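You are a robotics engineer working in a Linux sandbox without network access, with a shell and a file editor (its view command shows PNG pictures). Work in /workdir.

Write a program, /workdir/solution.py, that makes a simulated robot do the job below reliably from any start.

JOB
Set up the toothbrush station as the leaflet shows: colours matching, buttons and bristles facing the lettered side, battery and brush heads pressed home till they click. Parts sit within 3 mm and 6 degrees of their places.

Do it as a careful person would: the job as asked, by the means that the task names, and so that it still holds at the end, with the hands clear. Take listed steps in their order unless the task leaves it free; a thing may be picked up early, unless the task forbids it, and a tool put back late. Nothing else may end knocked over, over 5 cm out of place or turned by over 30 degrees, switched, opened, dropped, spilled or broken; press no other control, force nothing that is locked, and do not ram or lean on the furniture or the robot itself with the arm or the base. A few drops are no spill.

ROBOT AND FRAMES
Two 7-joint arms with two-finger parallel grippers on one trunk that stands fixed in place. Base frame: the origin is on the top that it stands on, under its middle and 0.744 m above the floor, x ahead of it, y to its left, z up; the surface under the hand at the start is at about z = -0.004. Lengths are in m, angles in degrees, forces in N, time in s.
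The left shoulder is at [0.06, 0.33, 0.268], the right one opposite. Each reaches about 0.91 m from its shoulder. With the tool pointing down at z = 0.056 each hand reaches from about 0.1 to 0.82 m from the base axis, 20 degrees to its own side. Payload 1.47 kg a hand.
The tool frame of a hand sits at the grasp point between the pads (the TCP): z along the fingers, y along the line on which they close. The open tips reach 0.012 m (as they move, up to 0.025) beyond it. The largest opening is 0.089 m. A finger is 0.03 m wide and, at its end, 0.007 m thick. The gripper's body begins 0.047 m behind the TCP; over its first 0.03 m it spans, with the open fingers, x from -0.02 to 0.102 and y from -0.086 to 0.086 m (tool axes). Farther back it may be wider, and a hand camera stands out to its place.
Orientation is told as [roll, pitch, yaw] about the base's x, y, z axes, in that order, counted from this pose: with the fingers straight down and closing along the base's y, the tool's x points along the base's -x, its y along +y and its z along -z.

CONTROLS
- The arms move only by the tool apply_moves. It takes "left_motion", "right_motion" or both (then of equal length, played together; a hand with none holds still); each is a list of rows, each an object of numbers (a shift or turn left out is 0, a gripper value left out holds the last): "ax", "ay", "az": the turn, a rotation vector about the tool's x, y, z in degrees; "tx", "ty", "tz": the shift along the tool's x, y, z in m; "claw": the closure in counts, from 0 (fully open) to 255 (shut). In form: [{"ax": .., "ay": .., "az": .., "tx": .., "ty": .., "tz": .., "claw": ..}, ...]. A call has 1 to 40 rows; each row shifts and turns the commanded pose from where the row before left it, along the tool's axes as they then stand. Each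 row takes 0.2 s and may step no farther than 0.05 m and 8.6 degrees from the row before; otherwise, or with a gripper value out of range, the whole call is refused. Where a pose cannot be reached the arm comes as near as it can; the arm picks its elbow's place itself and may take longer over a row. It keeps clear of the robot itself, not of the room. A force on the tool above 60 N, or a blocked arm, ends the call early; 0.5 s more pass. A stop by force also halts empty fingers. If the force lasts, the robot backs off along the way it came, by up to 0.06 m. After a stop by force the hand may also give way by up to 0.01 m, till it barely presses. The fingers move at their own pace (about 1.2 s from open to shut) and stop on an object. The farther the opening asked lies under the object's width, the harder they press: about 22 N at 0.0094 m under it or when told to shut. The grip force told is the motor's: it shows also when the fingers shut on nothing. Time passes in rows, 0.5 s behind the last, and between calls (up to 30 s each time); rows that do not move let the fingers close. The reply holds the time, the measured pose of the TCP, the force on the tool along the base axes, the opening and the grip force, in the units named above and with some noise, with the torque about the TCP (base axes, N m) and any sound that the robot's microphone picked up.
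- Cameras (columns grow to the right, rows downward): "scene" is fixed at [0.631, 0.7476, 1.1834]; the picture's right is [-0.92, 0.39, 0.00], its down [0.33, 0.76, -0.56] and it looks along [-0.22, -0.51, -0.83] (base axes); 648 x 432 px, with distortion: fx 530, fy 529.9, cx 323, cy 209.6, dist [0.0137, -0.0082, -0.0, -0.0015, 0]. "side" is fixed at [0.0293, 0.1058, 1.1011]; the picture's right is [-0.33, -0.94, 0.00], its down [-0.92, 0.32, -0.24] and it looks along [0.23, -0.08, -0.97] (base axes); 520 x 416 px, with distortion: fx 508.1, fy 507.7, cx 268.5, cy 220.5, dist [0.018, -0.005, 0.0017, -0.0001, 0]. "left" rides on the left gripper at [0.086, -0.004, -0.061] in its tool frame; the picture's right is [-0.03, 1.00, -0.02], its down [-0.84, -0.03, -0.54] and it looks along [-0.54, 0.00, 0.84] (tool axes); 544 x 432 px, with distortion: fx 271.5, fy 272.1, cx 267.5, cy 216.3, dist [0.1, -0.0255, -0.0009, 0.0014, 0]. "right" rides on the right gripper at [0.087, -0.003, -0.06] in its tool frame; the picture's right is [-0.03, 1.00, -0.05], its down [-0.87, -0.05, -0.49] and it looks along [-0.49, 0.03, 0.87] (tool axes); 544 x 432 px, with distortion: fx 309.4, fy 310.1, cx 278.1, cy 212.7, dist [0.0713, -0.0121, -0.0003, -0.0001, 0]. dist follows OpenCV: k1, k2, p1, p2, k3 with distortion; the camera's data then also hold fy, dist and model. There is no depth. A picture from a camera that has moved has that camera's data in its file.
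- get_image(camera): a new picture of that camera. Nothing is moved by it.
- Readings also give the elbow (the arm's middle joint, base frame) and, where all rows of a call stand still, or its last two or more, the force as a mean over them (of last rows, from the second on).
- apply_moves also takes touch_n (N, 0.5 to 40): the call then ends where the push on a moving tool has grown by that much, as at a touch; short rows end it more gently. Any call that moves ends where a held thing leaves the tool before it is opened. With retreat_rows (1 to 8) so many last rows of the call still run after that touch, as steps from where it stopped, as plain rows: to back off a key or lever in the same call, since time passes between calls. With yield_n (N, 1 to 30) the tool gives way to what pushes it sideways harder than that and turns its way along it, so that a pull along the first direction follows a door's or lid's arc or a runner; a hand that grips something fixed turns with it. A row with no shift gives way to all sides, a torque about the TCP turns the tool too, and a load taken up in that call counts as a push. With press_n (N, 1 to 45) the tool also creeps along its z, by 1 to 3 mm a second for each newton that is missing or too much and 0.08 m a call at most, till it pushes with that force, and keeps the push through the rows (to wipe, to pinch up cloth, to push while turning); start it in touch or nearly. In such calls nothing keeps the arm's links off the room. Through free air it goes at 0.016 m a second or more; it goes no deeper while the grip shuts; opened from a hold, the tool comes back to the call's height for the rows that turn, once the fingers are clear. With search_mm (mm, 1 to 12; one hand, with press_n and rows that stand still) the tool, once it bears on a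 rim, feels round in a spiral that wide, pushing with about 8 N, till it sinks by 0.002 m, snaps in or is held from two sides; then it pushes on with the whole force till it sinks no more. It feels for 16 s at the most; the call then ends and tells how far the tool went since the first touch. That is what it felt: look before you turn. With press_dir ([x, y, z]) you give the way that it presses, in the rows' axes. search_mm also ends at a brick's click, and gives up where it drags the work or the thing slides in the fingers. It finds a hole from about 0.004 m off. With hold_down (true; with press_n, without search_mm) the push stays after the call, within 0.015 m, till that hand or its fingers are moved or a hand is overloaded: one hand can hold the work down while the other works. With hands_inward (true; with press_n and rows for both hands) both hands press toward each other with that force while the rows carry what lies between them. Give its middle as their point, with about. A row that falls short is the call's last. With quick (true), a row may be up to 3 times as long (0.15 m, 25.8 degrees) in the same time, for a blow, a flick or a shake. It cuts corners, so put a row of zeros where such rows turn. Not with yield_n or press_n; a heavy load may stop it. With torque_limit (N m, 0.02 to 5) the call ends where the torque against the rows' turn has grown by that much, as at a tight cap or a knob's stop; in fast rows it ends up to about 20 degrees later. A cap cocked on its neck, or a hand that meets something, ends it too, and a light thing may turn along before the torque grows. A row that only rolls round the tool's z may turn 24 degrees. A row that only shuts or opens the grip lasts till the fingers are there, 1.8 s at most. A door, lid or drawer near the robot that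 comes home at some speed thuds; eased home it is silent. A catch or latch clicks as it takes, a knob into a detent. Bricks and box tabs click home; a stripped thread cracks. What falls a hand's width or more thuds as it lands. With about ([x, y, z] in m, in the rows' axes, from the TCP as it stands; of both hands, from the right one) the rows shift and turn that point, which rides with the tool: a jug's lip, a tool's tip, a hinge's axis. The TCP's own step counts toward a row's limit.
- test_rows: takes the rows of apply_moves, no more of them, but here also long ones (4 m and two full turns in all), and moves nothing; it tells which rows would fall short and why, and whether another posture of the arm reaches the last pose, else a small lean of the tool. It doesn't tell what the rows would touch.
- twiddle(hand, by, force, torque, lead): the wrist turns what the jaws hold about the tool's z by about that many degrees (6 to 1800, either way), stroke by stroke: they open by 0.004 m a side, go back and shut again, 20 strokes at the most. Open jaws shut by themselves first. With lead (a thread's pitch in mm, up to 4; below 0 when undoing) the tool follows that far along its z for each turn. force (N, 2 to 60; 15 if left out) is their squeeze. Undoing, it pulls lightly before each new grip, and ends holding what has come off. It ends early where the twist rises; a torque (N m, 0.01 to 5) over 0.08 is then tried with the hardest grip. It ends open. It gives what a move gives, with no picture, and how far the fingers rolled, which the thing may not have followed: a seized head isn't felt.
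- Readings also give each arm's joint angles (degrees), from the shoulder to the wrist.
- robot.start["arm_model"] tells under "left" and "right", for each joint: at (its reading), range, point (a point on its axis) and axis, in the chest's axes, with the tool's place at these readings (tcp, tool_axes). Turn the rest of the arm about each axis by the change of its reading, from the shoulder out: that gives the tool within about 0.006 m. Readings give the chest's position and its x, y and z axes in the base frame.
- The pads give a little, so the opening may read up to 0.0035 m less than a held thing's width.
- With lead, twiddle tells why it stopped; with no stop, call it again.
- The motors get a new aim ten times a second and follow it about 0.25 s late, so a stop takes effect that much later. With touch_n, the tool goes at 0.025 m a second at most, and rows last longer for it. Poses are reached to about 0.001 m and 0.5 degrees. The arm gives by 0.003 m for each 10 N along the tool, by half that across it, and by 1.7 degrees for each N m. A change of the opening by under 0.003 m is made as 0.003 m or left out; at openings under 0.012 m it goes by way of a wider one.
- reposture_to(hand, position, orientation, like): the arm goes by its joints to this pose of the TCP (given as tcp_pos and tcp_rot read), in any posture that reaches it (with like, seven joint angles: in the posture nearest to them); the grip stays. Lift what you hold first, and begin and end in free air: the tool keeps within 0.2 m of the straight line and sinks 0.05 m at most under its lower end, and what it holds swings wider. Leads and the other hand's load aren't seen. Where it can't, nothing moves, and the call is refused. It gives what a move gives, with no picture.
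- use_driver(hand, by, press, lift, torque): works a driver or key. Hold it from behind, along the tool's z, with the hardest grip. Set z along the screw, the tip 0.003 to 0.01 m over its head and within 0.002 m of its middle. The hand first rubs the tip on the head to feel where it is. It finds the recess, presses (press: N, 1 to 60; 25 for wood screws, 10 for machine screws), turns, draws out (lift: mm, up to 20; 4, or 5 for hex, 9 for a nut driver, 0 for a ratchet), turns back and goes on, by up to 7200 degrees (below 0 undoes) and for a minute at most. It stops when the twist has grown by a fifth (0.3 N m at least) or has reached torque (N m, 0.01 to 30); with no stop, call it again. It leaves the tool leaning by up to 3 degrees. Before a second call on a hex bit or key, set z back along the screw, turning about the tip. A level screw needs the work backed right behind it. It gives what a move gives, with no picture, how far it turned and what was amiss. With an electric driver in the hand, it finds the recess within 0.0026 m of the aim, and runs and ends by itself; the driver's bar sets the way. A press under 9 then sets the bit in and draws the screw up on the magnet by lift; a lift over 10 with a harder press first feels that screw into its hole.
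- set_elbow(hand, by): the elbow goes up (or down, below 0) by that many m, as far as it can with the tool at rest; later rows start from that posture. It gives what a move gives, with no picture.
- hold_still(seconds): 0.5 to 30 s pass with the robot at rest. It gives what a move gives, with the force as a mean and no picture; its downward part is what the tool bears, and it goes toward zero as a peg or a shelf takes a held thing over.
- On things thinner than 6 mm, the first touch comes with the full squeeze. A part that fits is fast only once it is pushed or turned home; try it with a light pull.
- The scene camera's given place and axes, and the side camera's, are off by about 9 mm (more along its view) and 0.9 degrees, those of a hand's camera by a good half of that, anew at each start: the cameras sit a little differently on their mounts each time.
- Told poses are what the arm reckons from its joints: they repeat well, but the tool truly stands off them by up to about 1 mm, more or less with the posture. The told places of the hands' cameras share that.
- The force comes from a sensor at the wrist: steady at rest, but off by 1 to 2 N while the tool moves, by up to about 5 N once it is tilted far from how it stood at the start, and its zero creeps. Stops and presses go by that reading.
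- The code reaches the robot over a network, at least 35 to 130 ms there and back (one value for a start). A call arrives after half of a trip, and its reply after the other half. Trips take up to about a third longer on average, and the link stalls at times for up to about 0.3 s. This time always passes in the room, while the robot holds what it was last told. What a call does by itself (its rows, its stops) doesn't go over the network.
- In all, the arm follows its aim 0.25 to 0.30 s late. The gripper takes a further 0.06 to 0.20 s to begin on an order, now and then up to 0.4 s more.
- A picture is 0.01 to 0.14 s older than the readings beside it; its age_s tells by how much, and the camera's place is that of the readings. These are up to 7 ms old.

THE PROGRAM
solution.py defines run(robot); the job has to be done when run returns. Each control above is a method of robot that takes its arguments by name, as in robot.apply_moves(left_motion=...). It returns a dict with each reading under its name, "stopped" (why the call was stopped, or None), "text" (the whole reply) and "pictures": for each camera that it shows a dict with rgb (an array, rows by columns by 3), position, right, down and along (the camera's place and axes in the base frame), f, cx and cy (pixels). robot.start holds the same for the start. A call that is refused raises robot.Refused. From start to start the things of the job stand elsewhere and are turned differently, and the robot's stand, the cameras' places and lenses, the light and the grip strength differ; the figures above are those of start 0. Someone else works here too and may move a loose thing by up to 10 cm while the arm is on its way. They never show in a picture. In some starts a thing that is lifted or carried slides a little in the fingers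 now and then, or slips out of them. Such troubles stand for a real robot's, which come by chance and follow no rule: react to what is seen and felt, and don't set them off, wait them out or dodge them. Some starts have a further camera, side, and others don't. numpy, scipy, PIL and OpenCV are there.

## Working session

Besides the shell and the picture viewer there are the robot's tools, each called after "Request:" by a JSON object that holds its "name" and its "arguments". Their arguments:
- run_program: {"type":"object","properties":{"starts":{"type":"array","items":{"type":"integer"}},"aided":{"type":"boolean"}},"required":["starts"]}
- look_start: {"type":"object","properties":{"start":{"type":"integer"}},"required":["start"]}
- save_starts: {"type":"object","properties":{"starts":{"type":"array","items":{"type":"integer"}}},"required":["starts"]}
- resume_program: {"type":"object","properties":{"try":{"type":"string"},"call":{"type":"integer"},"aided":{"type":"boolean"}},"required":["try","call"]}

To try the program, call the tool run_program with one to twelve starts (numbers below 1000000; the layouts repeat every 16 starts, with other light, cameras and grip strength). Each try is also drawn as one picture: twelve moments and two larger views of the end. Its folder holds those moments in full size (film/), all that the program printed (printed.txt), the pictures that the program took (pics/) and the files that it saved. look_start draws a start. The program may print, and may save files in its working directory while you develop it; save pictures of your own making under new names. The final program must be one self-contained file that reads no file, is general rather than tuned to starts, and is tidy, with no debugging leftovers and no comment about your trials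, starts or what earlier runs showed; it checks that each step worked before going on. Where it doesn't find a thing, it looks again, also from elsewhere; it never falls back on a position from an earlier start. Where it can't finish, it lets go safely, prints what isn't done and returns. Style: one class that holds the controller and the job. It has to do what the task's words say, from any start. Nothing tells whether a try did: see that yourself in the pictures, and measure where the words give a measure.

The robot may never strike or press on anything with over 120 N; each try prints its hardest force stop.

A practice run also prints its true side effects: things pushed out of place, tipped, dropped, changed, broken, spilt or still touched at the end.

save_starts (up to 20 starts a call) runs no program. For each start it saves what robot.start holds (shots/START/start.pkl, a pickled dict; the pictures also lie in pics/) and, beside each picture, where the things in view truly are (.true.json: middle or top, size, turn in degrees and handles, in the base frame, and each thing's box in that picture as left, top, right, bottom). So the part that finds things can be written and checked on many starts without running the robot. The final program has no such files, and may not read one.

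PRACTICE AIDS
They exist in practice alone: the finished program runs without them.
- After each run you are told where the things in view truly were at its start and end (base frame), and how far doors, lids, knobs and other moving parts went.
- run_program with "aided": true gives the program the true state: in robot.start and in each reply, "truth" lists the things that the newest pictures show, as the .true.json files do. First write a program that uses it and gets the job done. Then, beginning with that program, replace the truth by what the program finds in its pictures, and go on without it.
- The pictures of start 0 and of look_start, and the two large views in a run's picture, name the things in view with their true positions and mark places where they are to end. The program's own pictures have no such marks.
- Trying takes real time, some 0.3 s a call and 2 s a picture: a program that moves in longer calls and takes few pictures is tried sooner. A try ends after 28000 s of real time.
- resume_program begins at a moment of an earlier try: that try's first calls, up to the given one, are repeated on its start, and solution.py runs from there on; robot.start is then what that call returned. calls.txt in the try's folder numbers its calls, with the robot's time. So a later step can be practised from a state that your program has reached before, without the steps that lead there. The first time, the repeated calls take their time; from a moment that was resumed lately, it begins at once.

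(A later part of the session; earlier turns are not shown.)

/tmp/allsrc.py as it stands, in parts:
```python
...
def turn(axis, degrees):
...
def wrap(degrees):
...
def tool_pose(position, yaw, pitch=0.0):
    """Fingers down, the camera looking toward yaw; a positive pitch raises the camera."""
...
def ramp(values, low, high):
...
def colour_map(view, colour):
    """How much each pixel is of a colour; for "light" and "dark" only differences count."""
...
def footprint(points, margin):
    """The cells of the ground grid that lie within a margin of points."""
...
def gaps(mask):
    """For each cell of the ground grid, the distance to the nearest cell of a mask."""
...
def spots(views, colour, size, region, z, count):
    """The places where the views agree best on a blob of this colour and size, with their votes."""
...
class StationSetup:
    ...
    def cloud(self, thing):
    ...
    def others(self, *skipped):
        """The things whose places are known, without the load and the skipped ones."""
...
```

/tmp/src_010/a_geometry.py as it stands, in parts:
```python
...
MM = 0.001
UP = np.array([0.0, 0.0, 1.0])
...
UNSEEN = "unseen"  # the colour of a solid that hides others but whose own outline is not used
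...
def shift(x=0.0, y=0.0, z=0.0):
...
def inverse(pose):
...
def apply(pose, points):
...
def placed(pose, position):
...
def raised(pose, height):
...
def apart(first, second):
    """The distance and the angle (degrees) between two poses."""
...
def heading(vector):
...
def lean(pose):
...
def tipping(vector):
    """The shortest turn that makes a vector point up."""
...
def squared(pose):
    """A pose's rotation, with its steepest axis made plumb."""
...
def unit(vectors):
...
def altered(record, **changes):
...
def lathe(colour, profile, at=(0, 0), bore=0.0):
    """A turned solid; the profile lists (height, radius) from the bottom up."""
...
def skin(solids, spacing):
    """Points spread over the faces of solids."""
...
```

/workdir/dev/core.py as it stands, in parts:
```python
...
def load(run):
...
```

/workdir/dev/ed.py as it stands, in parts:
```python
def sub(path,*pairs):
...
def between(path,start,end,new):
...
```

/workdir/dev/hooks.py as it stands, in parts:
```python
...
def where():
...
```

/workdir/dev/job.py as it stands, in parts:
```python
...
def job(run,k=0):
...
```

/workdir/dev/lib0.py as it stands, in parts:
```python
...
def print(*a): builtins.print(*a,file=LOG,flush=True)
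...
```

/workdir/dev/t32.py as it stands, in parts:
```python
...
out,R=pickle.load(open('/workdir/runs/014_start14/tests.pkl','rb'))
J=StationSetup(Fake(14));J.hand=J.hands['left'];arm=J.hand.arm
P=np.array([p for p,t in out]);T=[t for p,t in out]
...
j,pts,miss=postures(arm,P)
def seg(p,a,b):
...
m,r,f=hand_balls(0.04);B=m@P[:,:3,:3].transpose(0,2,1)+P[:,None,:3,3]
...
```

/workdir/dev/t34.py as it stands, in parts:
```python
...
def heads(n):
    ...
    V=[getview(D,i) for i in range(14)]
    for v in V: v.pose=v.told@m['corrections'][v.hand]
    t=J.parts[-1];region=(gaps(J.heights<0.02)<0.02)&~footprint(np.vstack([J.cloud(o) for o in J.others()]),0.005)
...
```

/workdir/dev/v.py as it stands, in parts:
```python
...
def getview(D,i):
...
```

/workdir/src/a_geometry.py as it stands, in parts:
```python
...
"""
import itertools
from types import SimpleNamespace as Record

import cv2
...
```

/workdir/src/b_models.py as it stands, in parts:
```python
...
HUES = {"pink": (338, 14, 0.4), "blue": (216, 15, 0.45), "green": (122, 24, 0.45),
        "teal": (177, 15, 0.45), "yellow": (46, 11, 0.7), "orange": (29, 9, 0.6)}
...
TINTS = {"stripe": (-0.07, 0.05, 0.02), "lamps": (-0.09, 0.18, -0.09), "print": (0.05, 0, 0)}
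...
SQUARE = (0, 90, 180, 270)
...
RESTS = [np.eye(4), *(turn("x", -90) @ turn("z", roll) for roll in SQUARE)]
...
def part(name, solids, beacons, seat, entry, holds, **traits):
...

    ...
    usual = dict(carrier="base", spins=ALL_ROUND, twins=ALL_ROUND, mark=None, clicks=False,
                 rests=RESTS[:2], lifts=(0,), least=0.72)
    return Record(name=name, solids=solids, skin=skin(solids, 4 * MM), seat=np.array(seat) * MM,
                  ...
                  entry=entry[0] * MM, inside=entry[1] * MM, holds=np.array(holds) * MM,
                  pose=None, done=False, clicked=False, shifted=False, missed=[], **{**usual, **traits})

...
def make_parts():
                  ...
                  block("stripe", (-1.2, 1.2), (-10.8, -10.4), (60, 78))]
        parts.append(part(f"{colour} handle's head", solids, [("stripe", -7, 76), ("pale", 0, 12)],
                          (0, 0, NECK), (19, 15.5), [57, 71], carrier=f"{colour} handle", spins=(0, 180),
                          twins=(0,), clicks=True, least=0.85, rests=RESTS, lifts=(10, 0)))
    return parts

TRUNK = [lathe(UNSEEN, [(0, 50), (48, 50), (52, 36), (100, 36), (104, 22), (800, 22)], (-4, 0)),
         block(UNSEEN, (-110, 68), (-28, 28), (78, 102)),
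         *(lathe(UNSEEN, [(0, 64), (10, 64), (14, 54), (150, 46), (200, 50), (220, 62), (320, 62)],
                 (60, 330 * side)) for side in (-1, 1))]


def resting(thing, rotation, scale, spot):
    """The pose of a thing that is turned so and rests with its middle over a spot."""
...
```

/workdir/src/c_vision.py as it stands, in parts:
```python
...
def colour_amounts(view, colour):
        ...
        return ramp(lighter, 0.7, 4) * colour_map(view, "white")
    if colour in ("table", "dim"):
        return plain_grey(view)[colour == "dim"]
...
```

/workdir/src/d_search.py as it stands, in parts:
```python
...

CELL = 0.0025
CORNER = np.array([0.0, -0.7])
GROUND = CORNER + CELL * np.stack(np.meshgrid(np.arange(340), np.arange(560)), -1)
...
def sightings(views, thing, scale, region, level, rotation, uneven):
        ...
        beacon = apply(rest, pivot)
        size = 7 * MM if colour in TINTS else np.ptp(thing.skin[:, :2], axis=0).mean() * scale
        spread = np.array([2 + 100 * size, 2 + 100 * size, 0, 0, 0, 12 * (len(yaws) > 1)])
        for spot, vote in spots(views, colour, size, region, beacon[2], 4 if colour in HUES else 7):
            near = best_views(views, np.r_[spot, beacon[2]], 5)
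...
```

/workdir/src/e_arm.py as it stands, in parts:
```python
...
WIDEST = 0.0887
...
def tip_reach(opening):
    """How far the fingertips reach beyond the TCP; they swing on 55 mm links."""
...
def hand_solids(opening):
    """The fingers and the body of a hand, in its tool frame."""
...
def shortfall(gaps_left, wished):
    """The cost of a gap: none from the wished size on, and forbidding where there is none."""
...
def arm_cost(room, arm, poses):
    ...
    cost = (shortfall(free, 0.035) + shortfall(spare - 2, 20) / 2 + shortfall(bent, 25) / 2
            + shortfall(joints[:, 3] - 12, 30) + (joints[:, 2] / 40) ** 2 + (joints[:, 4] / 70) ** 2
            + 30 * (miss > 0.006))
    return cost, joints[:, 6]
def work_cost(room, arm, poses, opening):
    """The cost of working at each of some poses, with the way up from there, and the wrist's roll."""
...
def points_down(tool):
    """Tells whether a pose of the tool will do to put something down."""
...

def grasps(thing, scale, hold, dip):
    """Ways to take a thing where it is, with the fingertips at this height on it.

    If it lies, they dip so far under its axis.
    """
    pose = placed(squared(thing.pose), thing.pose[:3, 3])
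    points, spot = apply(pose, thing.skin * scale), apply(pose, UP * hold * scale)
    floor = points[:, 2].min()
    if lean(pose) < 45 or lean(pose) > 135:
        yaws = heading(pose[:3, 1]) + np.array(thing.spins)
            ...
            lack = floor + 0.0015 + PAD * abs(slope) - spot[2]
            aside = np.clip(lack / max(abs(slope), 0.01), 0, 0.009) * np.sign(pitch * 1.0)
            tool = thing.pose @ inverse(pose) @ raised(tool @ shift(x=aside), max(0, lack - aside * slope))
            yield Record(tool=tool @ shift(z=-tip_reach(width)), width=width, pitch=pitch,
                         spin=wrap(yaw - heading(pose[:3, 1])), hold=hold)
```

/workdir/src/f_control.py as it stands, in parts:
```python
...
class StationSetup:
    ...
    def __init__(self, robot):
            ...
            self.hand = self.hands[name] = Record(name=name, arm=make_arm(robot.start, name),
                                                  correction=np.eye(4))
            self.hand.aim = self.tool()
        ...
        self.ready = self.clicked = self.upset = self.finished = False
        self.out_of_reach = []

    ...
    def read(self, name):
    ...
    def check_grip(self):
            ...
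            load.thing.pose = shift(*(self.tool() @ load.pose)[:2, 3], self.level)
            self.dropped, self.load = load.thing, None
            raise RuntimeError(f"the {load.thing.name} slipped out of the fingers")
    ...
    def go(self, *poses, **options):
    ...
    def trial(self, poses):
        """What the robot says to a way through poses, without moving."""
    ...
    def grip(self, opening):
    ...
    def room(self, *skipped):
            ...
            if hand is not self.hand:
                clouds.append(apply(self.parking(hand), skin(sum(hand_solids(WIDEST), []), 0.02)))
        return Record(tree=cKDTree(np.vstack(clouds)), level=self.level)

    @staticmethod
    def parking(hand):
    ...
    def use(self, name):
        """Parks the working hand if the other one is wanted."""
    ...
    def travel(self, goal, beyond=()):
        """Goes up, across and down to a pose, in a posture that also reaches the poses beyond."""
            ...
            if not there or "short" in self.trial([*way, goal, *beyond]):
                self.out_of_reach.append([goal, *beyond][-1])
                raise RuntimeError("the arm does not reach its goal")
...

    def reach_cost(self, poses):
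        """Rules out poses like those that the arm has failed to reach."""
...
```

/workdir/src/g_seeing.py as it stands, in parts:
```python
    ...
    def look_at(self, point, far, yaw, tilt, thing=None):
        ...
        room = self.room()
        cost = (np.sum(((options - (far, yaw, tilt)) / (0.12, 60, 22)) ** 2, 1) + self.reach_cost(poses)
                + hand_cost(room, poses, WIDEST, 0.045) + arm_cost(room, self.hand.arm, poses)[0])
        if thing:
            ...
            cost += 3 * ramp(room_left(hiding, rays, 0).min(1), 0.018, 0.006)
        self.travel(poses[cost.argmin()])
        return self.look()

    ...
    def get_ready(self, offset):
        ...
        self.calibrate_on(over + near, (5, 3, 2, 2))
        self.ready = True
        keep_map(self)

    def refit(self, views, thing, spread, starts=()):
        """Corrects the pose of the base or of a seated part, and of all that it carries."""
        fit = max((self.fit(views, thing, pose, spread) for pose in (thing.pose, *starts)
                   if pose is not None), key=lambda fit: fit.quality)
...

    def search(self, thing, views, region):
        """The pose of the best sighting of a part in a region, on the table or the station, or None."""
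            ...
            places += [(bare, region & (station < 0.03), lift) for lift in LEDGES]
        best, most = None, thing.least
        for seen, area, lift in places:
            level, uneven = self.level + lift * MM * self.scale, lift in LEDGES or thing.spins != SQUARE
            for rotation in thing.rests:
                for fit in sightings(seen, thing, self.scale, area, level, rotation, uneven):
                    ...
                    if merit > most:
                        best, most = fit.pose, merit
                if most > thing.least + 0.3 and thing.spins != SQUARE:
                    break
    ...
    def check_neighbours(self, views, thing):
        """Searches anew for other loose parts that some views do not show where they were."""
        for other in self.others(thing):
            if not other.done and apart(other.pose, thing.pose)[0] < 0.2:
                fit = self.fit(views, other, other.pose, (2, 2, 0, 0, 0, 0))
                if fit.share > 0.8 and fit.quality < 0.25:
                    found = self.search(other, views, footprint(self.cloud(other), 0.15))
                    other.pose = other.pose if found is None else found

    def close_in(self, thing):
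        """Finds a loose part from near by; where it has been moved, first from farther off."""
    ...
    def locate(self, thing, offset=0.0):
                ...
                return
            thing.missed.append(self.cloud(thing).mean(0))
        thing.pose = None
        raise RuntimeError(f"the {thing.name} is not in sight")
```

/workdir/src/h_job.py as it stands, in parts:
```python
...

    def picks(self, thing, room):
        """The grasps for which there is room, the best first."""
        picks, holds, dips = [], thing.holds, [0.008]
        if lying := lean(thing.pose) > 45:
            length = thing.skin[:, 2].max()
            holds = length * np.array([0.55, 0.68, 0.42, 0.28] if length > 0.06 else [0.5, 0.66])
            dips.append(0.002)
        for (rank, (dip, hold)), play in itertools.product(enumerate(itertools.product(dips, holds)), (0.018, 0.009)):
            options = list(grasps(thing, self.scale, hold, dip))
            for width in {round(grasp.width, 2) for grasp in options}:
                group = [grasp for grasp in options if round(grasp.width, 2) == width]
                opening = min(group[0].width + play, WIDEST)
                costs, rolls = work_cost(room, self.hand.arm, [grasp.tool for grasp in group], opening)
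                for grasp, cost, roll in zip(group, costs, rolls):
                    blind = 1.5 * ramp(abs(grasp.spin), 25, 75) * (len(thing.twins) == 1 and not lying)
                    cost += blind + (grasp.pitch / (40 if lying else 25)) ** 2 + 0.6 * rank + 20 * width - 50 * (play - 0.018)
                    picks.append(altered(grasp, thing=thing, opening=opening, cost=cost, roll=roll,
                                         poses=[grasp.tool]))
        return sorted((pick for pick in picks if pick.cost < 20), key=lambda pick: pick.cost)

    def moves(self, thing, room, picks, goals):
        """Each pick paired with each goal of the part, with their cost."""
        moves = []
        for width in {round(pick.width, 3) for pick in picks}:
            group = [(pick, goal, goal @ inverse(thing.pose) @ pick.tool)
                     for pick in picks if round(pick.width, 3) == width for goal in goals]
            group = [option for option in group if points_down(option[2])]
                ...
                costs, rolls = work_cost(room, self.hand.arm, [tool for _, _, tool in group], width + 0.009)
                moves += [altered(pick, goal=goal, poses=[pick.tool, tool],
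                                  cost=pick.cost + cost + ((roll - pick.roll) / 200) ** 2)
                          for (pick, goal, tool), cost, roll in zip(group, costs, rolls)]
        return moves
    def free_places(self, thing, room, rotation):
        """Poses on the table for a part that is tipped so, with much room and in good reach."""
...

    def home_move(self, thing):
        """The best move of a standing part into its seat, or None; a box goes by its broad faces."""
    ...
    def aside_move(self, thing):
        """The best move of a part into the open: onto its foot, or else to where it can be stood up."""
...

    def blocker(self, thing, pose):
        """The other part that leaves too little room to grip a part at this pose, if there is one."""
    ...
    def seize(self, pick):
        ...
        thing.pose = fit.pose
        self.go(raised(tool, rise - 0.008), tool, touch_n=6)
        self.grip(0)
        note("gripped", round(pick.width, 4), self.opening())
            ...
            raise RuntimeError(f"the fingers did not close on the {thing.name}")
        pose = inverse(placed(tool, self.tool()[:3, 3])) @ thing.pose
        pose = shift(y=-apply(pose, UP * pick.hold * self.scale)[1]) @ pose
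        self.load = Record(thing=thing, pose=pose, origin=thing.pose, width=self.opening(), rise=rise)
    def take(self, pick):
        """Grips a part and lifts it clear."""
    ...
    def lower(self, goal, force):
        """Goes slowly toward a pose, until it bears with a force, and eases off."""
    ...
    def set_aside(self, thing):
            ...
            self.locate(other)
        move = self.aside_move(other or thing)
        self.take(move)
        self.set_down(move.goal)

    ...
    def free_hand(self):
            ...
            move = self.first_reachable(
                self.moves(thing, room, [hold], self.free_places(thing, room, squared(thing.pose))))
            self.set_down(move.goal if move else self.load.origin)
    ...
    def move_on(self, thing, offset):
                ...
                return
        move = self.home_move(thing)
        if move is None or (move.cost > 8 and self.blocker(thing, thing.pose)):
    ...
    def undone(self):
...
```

View /workdir/viz/v.png

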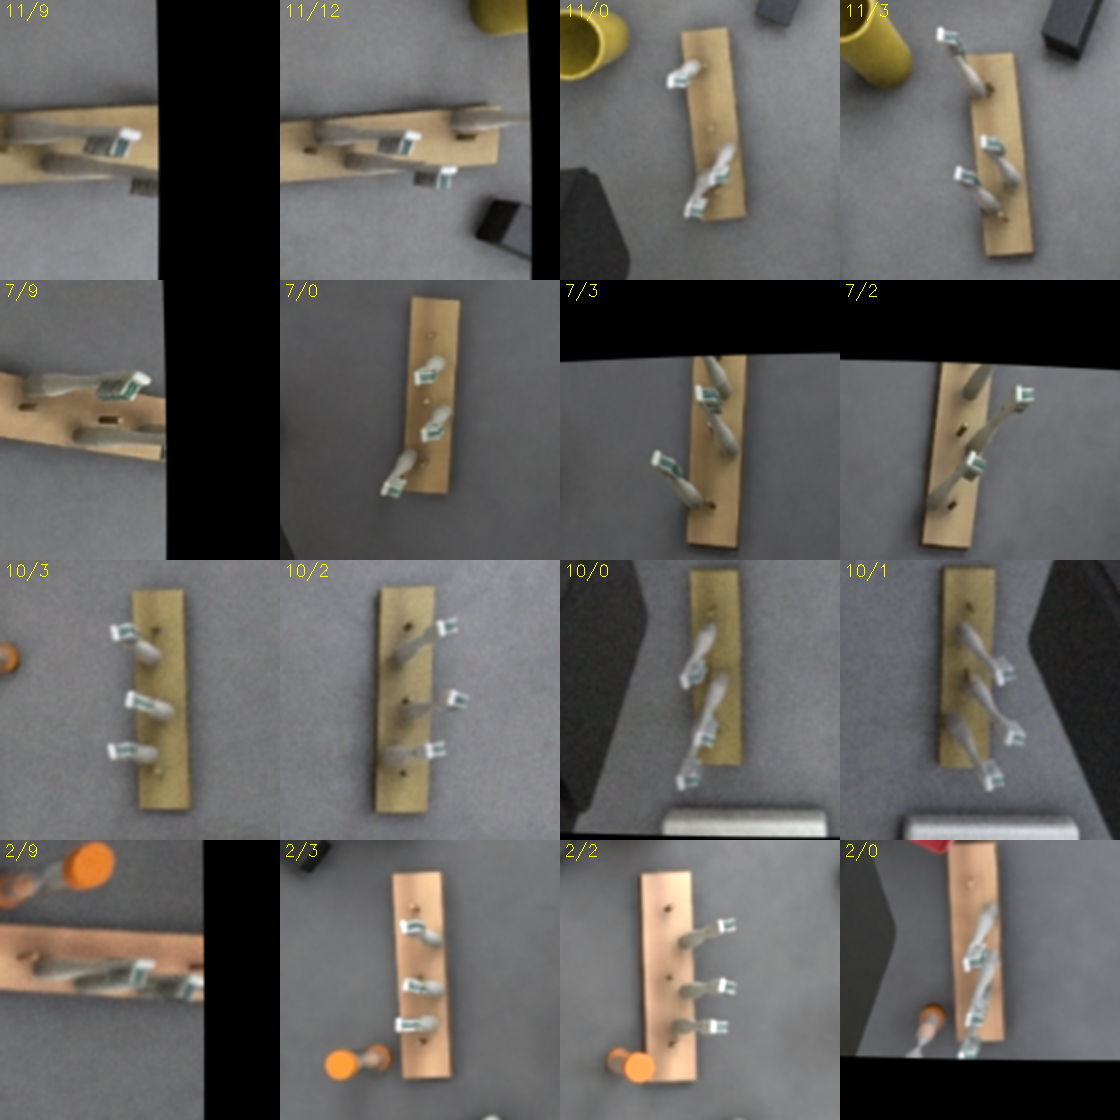

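```bash
cd /workdir/dev && cat > t36.py <<'E'
from t34 import *
for run in sys.argv[1:]:
    run=run.replace('_','_start');J,D=job(run,0);m=D['maps'][1];H=heads(int(run.split('start')[1]))
    for n,p in m['poses'].items():
        if 'head' not in n: J.things[n].pose=p
    V=[getview(D,i) for i in range(14)]
    for v in V:
        v.pose=v.told@m['corrections'][v.hand]
        v.maps['tip']=colour_map(v,'stripe')*cv2.dilate(colour_map(v,'pale'),np.ones((9,9)))
        hue=cv2.cvtColor(v.image,cv2.COLOR_RGB2HSV)[...,0]
        v.maps['tip2']=(v.maps['tip']*ramp(np.abs(wrap(hue-160)),70,45)).astype(np.float32)
    t=J.parts[-1];region=(gaps(J.heights<0.02)<0.02)&~footprint(np.vstack([J.cloud(o) for o in J.others()]),0.005)
    for c in ('stripe','tip','tip2'):
        S=spots(V,c,0.007,region,J.level+0.086*J.scale,30);tr=[min(np.hypot(*(s-h[:2])) for h in H)<0.014 for s,v in S]
        print(run[4:] if c=='stripe' else '',c,[f"{i}:{S[i][1]:.2f}" for i in range(len(S)) if tr[i]],[(s.round(2).tolist(),round(float(v),2)) for (s,v),k in zip(S,tr) if not k][:1],end=' ')
    print()
E
python t36.py 013_2 013_3 013_7 013_10 013_11 013_15 012_0 012_8 013_5 | tr -d "'"
```

```text
start2 stripe [2:0.42, 4:0.37, 9:0.32] [([0.72, 0.28], 0.48)]  tip [1:0.39, 4:0.32, 6:0.27] [([0.72, 0.28], 0.4)]  tip2 [0:0.39, 1:0.32, 3:0.27] [([0.72, 0.28], 0.29)] 
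start3 stripe [0:0.51, 1:0.46, 3:0.38] [([0.72, -0.26], 0.4)]  tip [0:0.46, 1:0.39, 3:0.31] [([0.66, 0.35], 0.38)]  tip2 [0:0.46, 1:0.39, 3:0.31] [([0.66, 0.35], 0.38)] 
start7 stripe [0:0.49, 6:0.34, 14:0.27] [([0.67, -0.54], 0.4)]  tip [0:0.45, 2:0.32] [([0.6, -0.45], 0.35)]  tip2 [0:0.45, 1:0.32] [([0.57, -0.24], 0.3)] 
start10 stripe [0:0.42, 2:0.38, 5:0.32] [([0.22, -0.65], 0.4)]  tip [1:0.33, 2:0.31, 7:0.24] [([0.22, -0.65], 0.4)]  tip2 [1:0.33, 2:0.31, 5:0.24] [([0.22, -0.65], 0.33)] 
start11 stripe [2:0.40, 7:0.36, 11:0.35] [([0.57, -0.48], 0.42)]  tip [0:0.35, 2:0.32, 3:0.31] [([0.57, -0.47], 0.35)]  tip2 [0:0.35, 1:0.32, 2:0.31] [([0.39, 0.18], 0.26)] 
start15 stripe [1:0.45, 2:0.45, 3:0.40] [([0.62, -0.32], 0.46)]  tip [0:0.42, 1:0.40, 2:0.34] [([0.62, -0.34], 0.32)]  tip2 [0:0.42, 1:0.40, 2:0.34] [([0.74, -0.08], 0.32)] 
start0 stripe [0:0.51, 1:0.50, 4:0.37] [([0.66, -0.25], 0.4)]  tip [0:0.45, 1:0.44, 3:0.32] [([0.66, -0.25], 0.32)]  tip2 [0:0.45, 1:0.44, 2:0.32] [([0.58, 0.2], 0.28)] 
start8 stripe [1:0.51, 2:0.47, 3:0.47] [([0.35, -0.03], 0.56)]  tip [0:0.49, 1:0.42, 2:0.40] [([0.61, -0.42], 0.3)]  tip2 [0:0.49, 1:0.42, 2:0.40] [([0.6, 0.07], 0.25)] 
start5 stripe [0:0.64, 1:0.63, 2:0.57] [([0.6, -0.46], 0.47)]  tip [0:0.60, 1:0.57, 2:0.51] [([0.6, -0.46], 0.41)]  tip2 [0:0.60, 1:0.57, 2:0.51] [([0.0, -0.3], 0.25)] 
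```

```bash
cd /workdir && cat > /tmp/e3.py <<'E'
import sys;sys.path.insert(0,'/workdir/dev')
from ed import *
sub('src/a_geometry.py','import itertools\n','import itertools\nimport re\n')
sub('src/b_models.py','shifted=False, missed=[]','shifts=0, merit=0.0, missed=[]',
'rests=RESTS[:2], lifts=(0,), least=0.72)','rests=RESTS[:2], may_lie=True, lifts=(0,), least=0.72)',
'[("stripe", -7, 76), ("pale", 0, 12)]','[("bristles", -7, 76), ("pale", 0, 12)]',
'rests=RESTS, lifts=(10, 0)))','rests=RESTS, may_lie=False, lifts=(10, 0)))',
'''def resting(''','''def levelled(thing):
    """A thing's rotation, made to stand plumb or to lie level."""
    if thing.spins == SQUARE or abs(thing.pose[2, 2]) > 0.7:
        return squared(thing.pose)
    return tipping(unit(UP - thing.pose[2, 2] * thing.pose[:3, 2])) @ placed(thing.pose, (0, 0, 0))


def resting(''')
sub('src/c_vision.py','''    if colour in ("table", "dim"):''','''    if colour == "bristles":
        beside = cv2.dilate(colour_map(view, "pale"), np.ones((11, 11)))
        return colour_map(view, "stripe") * (0.3 + 0.7 * beside) * ramp(np.abs(hue - 160), 70, 45)
    if colour in ("table", "dim"):''')
sub('src/e_arm.py','''    pose = placed(squared(thing.pose), thing.pose[:3, 3])''','''    pose = placed(levelled(thing), thing.pose[:3, 3])''',
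'''    floor = points[:, 2].min()
''','''    floor, height = points[:, 2].min(), np.ptp(points[:, 2])
''',
'''0, 0.009) * np.sign(pitch * 1.0)
            tool = thing.pose @ inverse(pose) @ raised(tool @ shift(x=aside), max(0, lack - aside * slope))
            yield Record(tool=tool @ shift(z=-tip_reach(width)), width=width, pitch=pitch,
                         spin=wrap(yaw - heading(pose[:3, 1])), hold=hold)''','''0, 0.01) * np.sign(pitch * 1.0)
            lift = max(0, lack - aside * slope)
            tool = thing.pose @ inverse(pose) @ raised(tool @ shift(x=aside), lift)
            yield Record(tool=tool @ shift(z=-tip_reach(width)), width=width, pitch=pitch,
                         spin=wrap(yaw - heading(pose[:3, 1])), hold=hold, loss=lift / height)''',
'''            + shortfall(joints[:, 3] - 12, 30) + (joints[:, 2] / 40) ** 2 + (joints[:, 4] / 70) ** 2
            + 30 * (miss > 0.006))''','''            + shortfall(joints[:, 3] - 12, 30) + shortfall(169 - joints[:, 3], 10)
            + (joints[:, 2] / 40) ** 2 + (joints[:, 4] / 70) ** 2 + 30 * (miss > 0.006))''')
sub('src/f_control.py','self.out_of_reach = []','self.failures = []',
'''                clouds.append(apply(self.parking(hand), skin(sum(hand_solids(WIDEST), []), 0.02)))
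''','''                clouds.append(apply(self.parking(hand), skin(sum(hand_solids(WIDEST), []), 0.02)))
                clouds.append(skin([lathe(UNSEEN, PARKED_ARM, (55, 275 * hand.arm.side))], 0.015))
''',
'self.out_of_reach.append([goal, *beyond][-1])','self.failures.append(([goal, *beyond][-1], 30))')
sub('src/b_models.py','''TRUNK = [''','''PARKED_ARM = [(170, 50), (230, 105), (620, 105)]
TRUNK = [''')
s=open('/workdir/src/f_control.py').read()
open('/workdir/src/f_control.py','w').write(s[:s.index('    def reach_cost')]+'''    def ranked(self, options):
        """The options that may work, the best first; poses that have failed count against them."""
        poses = np.array([option.poses for option in options])
        costs = np.array([option.cost for option in options])
        for failed, penalty in self.failures if options else ():
            change = np.abs(poses - failed)
            alike = (change[..., :3, 3].max(2) < 0.02) & (change[..., :3, :3].max((2, 3)) < 0.12)
            costs += penalty * alike.any(1)
        return sorted((altered(option, total=cost + getattr(option, "later", 0))
                       for option, cost in zip(options, costs) if cost < 20), key=lambda option: option.total)

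    def first_reachable(self, options):
        """The best of some options whose poses the robot agrees to, or None."""
        for _ in range(25):
            if not (options := self.ranked(options)):
                break
            refused = [pose for pose in options[0].poses
                       if re.search(r"no clear posture|would meet[^;]*; short by 0\\.0[0-4]", self.trial([pose]))]
            if not refused:
                return options[0]
            self.failures += [(pose, 30) for pose in refused]
        return None
''')
sub('src/f_control.py','''correction=np.eye(4))''','''correction=np.eye(4), failures=[])''','        self.failures = []\n','')
s=open('/workdir/src/f_control.py').read()
open('/workdir/src/f_control.py','w').write(s.replace('self.failures','self.hand.failures'))
sub('src/g_seeing.py',
''' ** 2, 1) + self.reach_cost(poses)
''',''' ** 2, 1)
''',
'''        self.travel(poses[cost.argmin()])
''','''        cost -= cost.min()
        best = self.first_reachable([Record(poses=[pose], cost=cost) for pose, cost in zip(poses, cost)])
        if best is None:
            raise RuntimeError("there is no place to look from")
        self.travel(best.poses[0])
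''',
'''    def search(self, thing, views, region):''','''    def search(self, thing, views, region, least=0.0):''',
'best, most = None, thing.least','best, most = None, max(least, thing.least)',
'for rotation in thing.rests:','for rotation in thing.rests if thing.may_lie else thing.rests[:1]:',
'best, most = fit.pose, merit','best, most, thing.merit = fit.pose, merit, merit',
'''        """Searches anew for other loose parts that some views do not show where they were."""
        for other in self.others(thing):
            if not other.done and apart(other.pose, thing.pose)[0] < 0.2:
                fit = self.fit(views, other, other.pose, (2, 2, 0, 0, 0, 0))
                if fit.share > 0.8 and fit.quality < 0.25:
                    found = self.search(other, views, footprint(self.cloud(other), 0.15))
                    other.pose = other.pose if found is None else found
''','''        """Searches round a part for others that are in doubt or are no longer where they were."""
        for other in self.undone():
            found = None
            if other is not thing and other.pose is not None and apart(other.pose, thing.pose)[0] < 0.2:
                fit = self.fit(views, other, other.pose, (2, 2, 0, 0, 0, 0))
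                if fit.share > 0.8 and fit.quality < 0.25:
                    found = self.search(other, views, footprint(self.cloud(other), 0.15))
            elif other is not thing and other.merit < other.least + DOUBT:
                found = self.search(other, views, footprint(self.cloud(thing), 0.15), other.merit)
            other.pose = other.pose if found is None else found
''',
'''            thing.missed.append(self.cloud(thing).mean(0))
        thing.pose = None
''','''            thing.missed.append(self.cloud(thing).mean(0))
        thing.may_lie |= thing.pose is None or len(thing.missed) > 1
        thing.pose = None
''',
'''        self.ready = True
''','''        self.ready = True
        for thing in sorted(self.parts, key=lambda thing: -thing.merit):
            if thing.pose is not None and thing.merit < thing.least + DOUBT and not self.close_in(thing):
                thing.missed.append(self.cloud(thing).mean(0))
                thing.pose, thing.merit = None, 0.0
''')
sub('src/d_search.py','CELL = 0.0025\n','DOUBT = 0.3  # a sighting is sure when it scores so much more than it must\nCELL = 0.0025\n','4 if colour in HUES else 7','4 if colour in HUES else 8',
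'size = 7 * MM if colour in TINTS','size = 7 * MM if colour == "bristles"')
sub('src/g_seeing.py','most > thing.least + 0.3 and','most > thing.least + DOUBT and')
sub('src/f_control.py','self.dropped, self.load = load.thing, None','self.dropped, self.load, load.thing.may_lie = load.thing, None, True')
between('src/h_job.py','    def home_move(','    def blocker','''    def home_moves(self, thing):
        """The moves of a standing part into its seat; a box goes by its broad faces."""
        if lean(thing.pose) > 45:
            return []
        room, seats = self.room(thing), self.seats(thing)
        picks = [pick for pick in self.picks(thing, room) if thing.spins != SQUARE or pick.width < 0.028]
        return self.moves(thing, room, picks[:500 // len(seats)], seats)

    def aside_moves(self, thing):
        """The moves of a part into the open, each with the cost that it leaves for later."""
        room, rotation = self.room(thing), levelled(thing)
        picks, places = self.picks(thing, room), self.free_places(thing, room, rotation)
        moves = self.moves(thing, room, picks[:10], places)
        if lean(rotation) < 45 or not picks:
            return moves
        upright = tipping(rotation[:3, 2 if lean(rotation) < 135 else 1]) @ rotation
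        steep = [altered(grasp, cost=0, roll=0) for grasp in grasps(thing, self.scale, picks[0].hold, 0.008)
                 if grasp.pitch in (-30, 53)]
        now, steep = ([pick for pick in group if points_down(upright @ inverse(thing.pose) @ pick.tool)]
                      for group in (picks, steep))
        next_picks = self.moves(thing, room, steep, places)
        for move in moves:
            move.later = 7 + 4 * thing.shifts + min([20] + [pick.cost for pick in next_picks if pick.goal is move.goal])
        return moves + self.moves(thing, room, now[:14], self.free_places(thing, room, upright))

    def best_move(self, planner, thing):
        """The best move that a planner finds, or None; changes hands where that is worth it."""
        working, plans = self.hand, []
        for self.hand in sorted(self.hands.values(), key=lambda hand: hand is not working):
            change = 3 * (self.hand is not working)
            if not (plans and plans[0][0] < change) and (moves := self.ranked(planner(thing))):
                plans.append((moves[0].total + change, self.hand.name, moves))
        self.hand = working
        for _, name, moves in sorted(plans):
            self.use(name)
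            if move := self.first_reachable(moves):
                return move
        return None

''')
sub('src/h_job.py',
'''                moves += [altered(pick, goal=goal, poses=[pick.tool, tool],
''','''                moves += [altered(pick, goal=goal, poses=[pick.tool, tool],
                                  later=2 * ramp(np.hypot(goal[0, 3], 1.5 * goal[1, 3]), 0.45, 0.65),
''',
'''+ 0.6 * rank + 20 * width - 50 * (play - 0.018)''','''+ 0.6 * rank + 14 * grasp.loss + 20 * width - 50 * (play - 0.018)''',
'''        return sorted((pick for pick in picks if pick.cost < 20), key=lambda pick: pick.cost)''','''        return self.ranked(picks)''',
'''        self.go(raised(tool, rise - 0.008), tool, touch_n=6)
        self.grip(0)''','''        self.hand.failures.append((pick.tool, 5))  # until it has worked
        if np.ptp(self.cloud(thing)[:, 2]) < 0.01:
            self.go(raised(tool, rise - 0.008), raised(tool, 0.003), touch_n=6)
            self.lower(raised(tool, -0.006), 2.5)
            self.go(raised(self.hand.aim, 0.001 + tip_reach(pick.width) - tip_reach(pick.opening)))
        else:
            self.go(raised(tool, rise - 0.008), tool, touch_n=6)
        self.grip(0)''',
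'''        pose = inverse(placed(tool, self.tool()[:3, 3])) @ thing.pose
''','''        self.hand.failures.pop()
        pose = inverse(placed(tool, self.tool()[:3, 3])) @ thing.pose
''',
'''        move = self.aside_move(other or thing)
        self.take(move)
''','''        thing = other or thing
        if not (move := self.best_move(self.aside_moves, thing)):
            raise RuntimeError(f"there is no room to take the {thing.name}")
        self.take(move)
        thing.shifts = (thing.shifts + 1) * (lean(move.goal) > 45)
''',
'self.free_places(thing, room, squared(thing.pose))','self.free_places(thing, room, levelled(thing))',
'move = self.home_move(thing)','move = self.best_move(self.home_moves, thing)')
E
python /tmp/e3.py && python dev/build.py && cd dev && python t32.py | tail -3
```

```text
1926 lines
own hard but cheap 1 ok but dear 122 122 of 200
oth hard but cheap 0 ok but dear 20 24 of 100
mid hard but cheap 0 ok but dear 55 56 of 184
```

```bash
cd /workdir/dev && sed -n '1,/^own=/p' t32.py > t37.py && cat >> t37.py <<'E'
import re
bad=np.array([bool(re.search(r"no clear posture|would meet[^;]*; short by 0\.0[0-4]",t)) for t in T]);ok=kind==0
def feats(P,S=(.06,.33)):
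    B=m@P[:,:3,:3].transpose(0,2,1)+P[:,None,:3,3];d=seg(B,(*S,0),(*S,.3))-r
    cam=m[:,0]>0.06;pt=lambda q:seg(np.array([apply(p,q) for p in P]),(*S,0),(*S,.3))
    return dict(fing=d[:,f].min(1),body=d[:,~f&~cam].min(1),cam=d[:,cam].min(1),tcp=pt((0,0,0)),b5=pt((0,0,-.05)),b10=pt((0,0,-.1)),c=pt((.086,0,-.06)))
F=feats(P)
for k,v in F.items(): print(k,np.sort(v[own&ok])[:6].round(3),round(float(feats(tool_pose((0.1098,-0.2439,0.1021),-104.9,-36.1)[None],(.06,-.33))[k][0]),3))
s=own&bad&(F['body']>0.07)&(F['cam']>0.07)
for i in np.where(s)[0]: print({k:int(v[i]*1000) for k,v in F.items()},P[i,2,3],j[i,[1,3,5]].round(),T[i][42:75])
print(np.sort(j[ok,3])[-20:].round())
E
python t37.py | tail -n +3 | tr -d "'" | cut -c1-150 | head -40
```

```text
fing [0.079 0.079 0.08  0.086 0.087 0.088] 0.07
body [0.073 0.081 0.084 0.084 0.086 0.088] 0.103
cam [0.068 0.072 0.073 0.075 0.082 0.083] 0.19
tcp [0.115 0.118 0.118 0.119 0.12  0.131] 0.099
b5 [0.12  0.128 0.129 0.131 0.131 0.132] 0.128
b10 [0.122 0.133 0.134 0.135 0.138 0.139] 0.157
c [0.089 0.093 0.095 0.102 0.103 0.106] 0.203
{fing: 66, body: 81, cam: 112, tcp: 130, b5: 134, b10: 142, c: 135} 0.03 [-31. 184.  51.] joint 2, 4 at its end (1 is at th
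{fing: 122, body: 106, cam: 118, tcp: 183, b5: 175, b10: 167, c: 139} 0.13 [-79. 184.  69.] the arm would meet the robots bo
{fing: 71, body: 76, cam: 160, tcp: 130, b5: 130, b10: 132, c: 184} 0.22 [-81. 167.  94.] the arm would meet the robots bo
{fing: 203, body: 184, cam: 182, tcp: 264, b5: 255, b10: 247, c: 208} 0.13 [-43. 173.  43.] the arm would meet the robots bo
{fing: 66, body: 75, cam: 108, tcp: 129, b5: 129, b10: 131, c: 129} 0.22 [-81. 167.  94.] the arm would meet the robots bo
{fing: 173, body: 122, cam: 75, tcp: 189, b5: 189, b10: 189, c: 104} 0.03 [-33. 185.  29.] the arm would meet the robots bo
{fing: 54, body: 78, cam: 170, tcp: 88, b5: 109, b10: 132, c: 184} 0.13 [-51. 173.  88.] the arm would meet the robots bo
{fing: 76, body: 82, cam: 174, tcp: 111, b5: 127, b10: 145, c: 190} 0.03 [-25. 179.  53.] the arm would meet the robots bo
{fing: 69, body: 78, cam: 112, tcp: 133, b5: 133, b10: 133, c: 132} 0.13 [-88. 183.  85.] the arm would meet the robots bo
{fing: 175, body: 120, cam: 90, tcp: 211, b5: 199, b10: 187, c: 124} 0.13 [-75. 185.  57.] the arm would meet the robots bo
{fing: 62, body: 78, cam: 119, tcp: 129, b5: 131, b10: 134, c: 142} 0.13 [-79. 181.  85.] the arm would meet the robots bo
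{fing: 68, body: 85, cam: 148, tcp: 137, b5: 137, b10: 142, c: 166} 0.03 [-33. 185.  50.] the arm would meet the robots bo
{fing: 96, body: 102, cam: 122, tcp: 156, b5: 156, b10: 157, c: 141} 0.22 [-73. 165.  88.] the arm would meet the robots bo
{fing: 131, body: 124, cam: 123, tcp: 192, b5: 183, b10: 176, c: 145} 0.22 [-74. 168.  79.] the arm would meet the robots bo
{fing: 141, body: 130, cam: 101, tcp: 180, b5: 180, b10: 180, c: 126} 0.03 [-37. 187.  30.] the arm would meet the robots bo
{fing: 171, body: 123, cam: 76, tcp: 189, b5: 189, b10: 189, c: 105} 0.03 [-33. 185.  28.] the arm would meet the robots bo
{fing: 76, body: 80, cam: 164, tcp: 134, b5: 134, b10: 134, c: 190} 0.03 [-81. 198.  63.] joint 2, 4 at its end (1 is at th
{fing: 71, body: 72, cam: 89, tcp: 125, b5: 125, b10: 125, c: 109} 0.03 [-109.  203.   86.] joint 2, 4 at its end (1 is at th
{fing: 136, body: 78, cam: 74, tcp: 179, b5: 167, b10: 156, c: 103} 0.03 [-75. 201.  42.] joint 2, 4 at its end (1 is at th
{fing: 76, body: 90, cam: 124, tcp: 141, b5: 143, b10: 147, c: 146} 0.03 [-47. 190.  46.] joint 4 at its end (1 is at the s
{fing: 77, body: 79, cam: 174, tcp: 122, b5: 129, b10: 137, c: 192} 0.03 [-49. 189.  51.] joint 4 at its end (1 is at the s
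{fing: 71, body: 87, cam: 158, tcp: 136, b5: 139, b10: 147, c: 175} 0.03 [-30. 183.  50.] the arm would meet the robots bo
[181. 182. 182. 182. 182. 182. 183. 183. 184. 184. 184. 185. 185. 186. 186. 187. 187. 187. 187. 188.]
```

```bash
cd /workdir && cat > /tmp/e4.py <<'E'
import sys;sys.path.insert(0,'/workdir/dev')
from ed import *
sub('src/b_models.py','''         *(lathe(UNSEEN, [(0, 64), (10, 64), (14, 54), (150, 46), (200, 50), (220, 62), (320, 62)],
                 (60, 330 * side)) for side in (-1, 1))]''','''         *(lathe(UNSEEN, [(0, 64), (12, 64), (22, 74), (320, 74)], (60, 330 * side)) for side in (-1, 1))]''',
'PARKED_ARM = [(170, 50), (230, 105), (620, 105)]','PARKED_ARM = [(170, 50), (230, 95), (620, 95)]')
sub('src/e_arm.py','shortfall(169 - joints[:, 3], 10)','ramp(joints[:, 1], -65, -85)',
'''def grasps(thing, scale, hold, dip):''','''def grasps(thing, scale, hold, dip=0.008, edge=0.0):''',
'''    If it lies, they dip so far under its axis.''','''    If it lies, they dip so far under its axis. It is held so far toward the pads' edge.''',
'raised(tool @ shift(x=aside), lift)','raised(tool @ shift(x=aside), lift)\n            tool = shift(*edge * np.cross(tool[:3, 1], UP)) @ tool')
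between('src/h_job.py','    def picks(','    def moves','''    def picks(self, thing, room):
        """The grasps for which there is room, the best first; poorer kinds only for want of good ones."""
        picks, holds = [], thing.holds
        kinds = [(0.008, 0, 0), (0.008, 0.007, 3), (0.008, -0.007, 3)]
        if lying := lean(thing.pose) > 45:
            length = thing.skin[:, 2].max()
            holds = length * np.array([0.55, 0.68, 0.42, 0.28] if length > 0.06 else [0.5, 0.66])
            kinds.append((0.002, 0, 2))
        for (dip, edge, worse), (rank, hold) in itertools.product(kinds, enumerate(holds)):
            if worse and any(pick.cost < 5 for pick in picks):
                break
            options = list(grasps(thing, self.scale, hold, dip, edge))
            for width, play in itertools.product({round(grasp.width, 2) for grasp in options}, (0.018, 0.009)):
                group = [grasp for grasp in options if round(grasp.width, 2) == width]
                opening = min(group[0].width + play, WIDEST)
                costs, rolls = work_cost(room, self.hand.arm, [grasp.tool for grasp in group], opening)
                for grasp, cost, roll in zip(group, costs, rolls):
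                    blind = 1.5 * ramp(abs(grasp.spin), 25, 75) * (len(thing.twins) == 1 and not lying)
                    cost += (worse + blind + (grasp.pitch / (40 if lying else 25)) ** 2 + 0.6 * rank
                             + 14 * grasp.loss + 20 * width - 50 * (play - 0.018))
                    picks.append(altered(grasp, thing=thing, opening=opening, cost=cost, roll=roll,
                                         poses=[grasp.tool]))
            picks = self.ranked(picks)
        return picks

''')
sub('src/h_job.py','picks[0].hold, 0.008)','picks[0].hold)')
E
python /tmp/e4.py && python dev/build.py && cd dev && python t32.py | tail -3; cat > t38.py <<'E'
# offline plan of the whole job from a run's map
from t34 import *
import time
for run in sys.argv[1:]:
    run=run.replace('_','_start');J,D=job(run,1);H=heads(int(run.split('start')[1]))
    for t,(c,yaw) in zip(J.parts[-3:],H.items()): t.pose=shift(c[0],c[1],J.level+.01*J.scale)@turn('z',yaw)
    J.use=lambda name,J=J:setattr(J,'hand',J.hands[name]);J.locate=lambda *a:None;out=[];t0=time.time()
    def take(m): out.append(f"{m.thing.name.split()[-1][:3]} {J.hand.name[0]}{m.cost:.0f}"+(f"/{m.pitch}" if m.pitch else ''));m.thing.pose=m.goal;m.thing.done=False
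    J.take=take;J.set_down=lambda g:out.append('A' if lean(g)<45 else 'F');J.insert=lambda t,g:out.append('|');J.check=lambda t:setattr(t,'done',True)
    for k in range(24):
        if not J.undone(): break
        t=J.undone()[0]
        if abs(t.pose[1,3])>0.1: J.use('left' if t.pose[1,3]>0 else 'right')
        try: J.move_on(t,0)
        except RuntimeError as e: out.append(str(e));break
    print(run[4:],round(time.time()-t0),' '.join(out).replace(' | ','|'),flush=True)
E
(python t38.py 013_2 013_3 013_7 013_10 013_4 012_0 & python t38.py 013_11 013_14 013_15 012_8 013_5 013_9; wait)
```

```text
1931 lines
own hard but cheap 0 ok but dear 87 92 of 200
oth hard but cheap 2 ok but dear 18 21 of 100
mid hard but cheap 0 ok but dear 43 44 of 184
start11 81 bat r2/-15 F bat r7/-30 A bat r1|tim r5/-36|flo r14/53|cup r1|han l2/-15|han l2/15|han l1/-15|col l1|col l1|col l2|hea r2|hea r2|hea r2 |
start2 89 bat r11/42 F bat r12/53 A bat r1|tim r0|flo l1/-15|cup r2/-15|han l1|han l2/-15|han l1/-15|col l1|col l1|col l1|hea r3|hea r0|hea r1 |
start3 101 bat r8/-36 A bat r2/15|tim r0|flo r0|cup r1|han l4/-15|han l2/-15|han l2/15|col l7/-30|col l11/-36|col l3/-15|hea r1|hea r2|hea r1 |
start14 117 bat r2/-15 F bat r7/-30 A bat r3|tim r0|flo r7/42|cup r1|han r2/15|han l3/-15|han l2/-15|col l8/-30|col l2|col l1|hea r4/-15|hea r2/-15|there is no room to take the green handle's head
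start7 93 bat r11/53 A bat l2/15|tim l0|flo r2/-15|cup r1|han l3|han l2|han l2|col l1|col l1|col l6/-15|hea r1|hea r2|hea r2 |
start15 117 bat r1 F bat r6/-30 A bat r1|tim r0|flo r0|cup r1/-15|han l1|han l1/-15|han l3/15|col l1|col l1|col r1|hea r0|hea r1|hea r1 |
start10 110 bat r1 F bat r8/-30 A bat l1|tim r0|flo r1/15|cup r2/-15|han l2|han l2/15|han l2|col r2|col l7/-30|col l1|hea r1|hea r0|hea r2 |
start8 120 cup r1 A bat r4/-30 F bat r6/-30 A bat r1|tim r4/-36|flo r2/15|cup r1|han l1|han l2/-15|han l2/-15|col l1|col l1|col l1|hea r2|hea r2|hea r1 |
start4 102 bat r1 F bat r7/-30 A bat l0|tim r0|flo r5/-30|cup r1|han l1|han l2|han l3/-15|col l1|col l1|col r3/-15|hea r1|hea r2|hea r2 |
start5 106 bat r10/53 A bat r0|tim r1/-15|flo r9/-30|cup r3|han l1|han l1/-15|han l2/-15|col l1|col l1|col l1|hea r1|hea r2|hea r2 |
Still running in the background as job /tmp/bash_jobs.1000/a18c29c054df (pid 5676).
```

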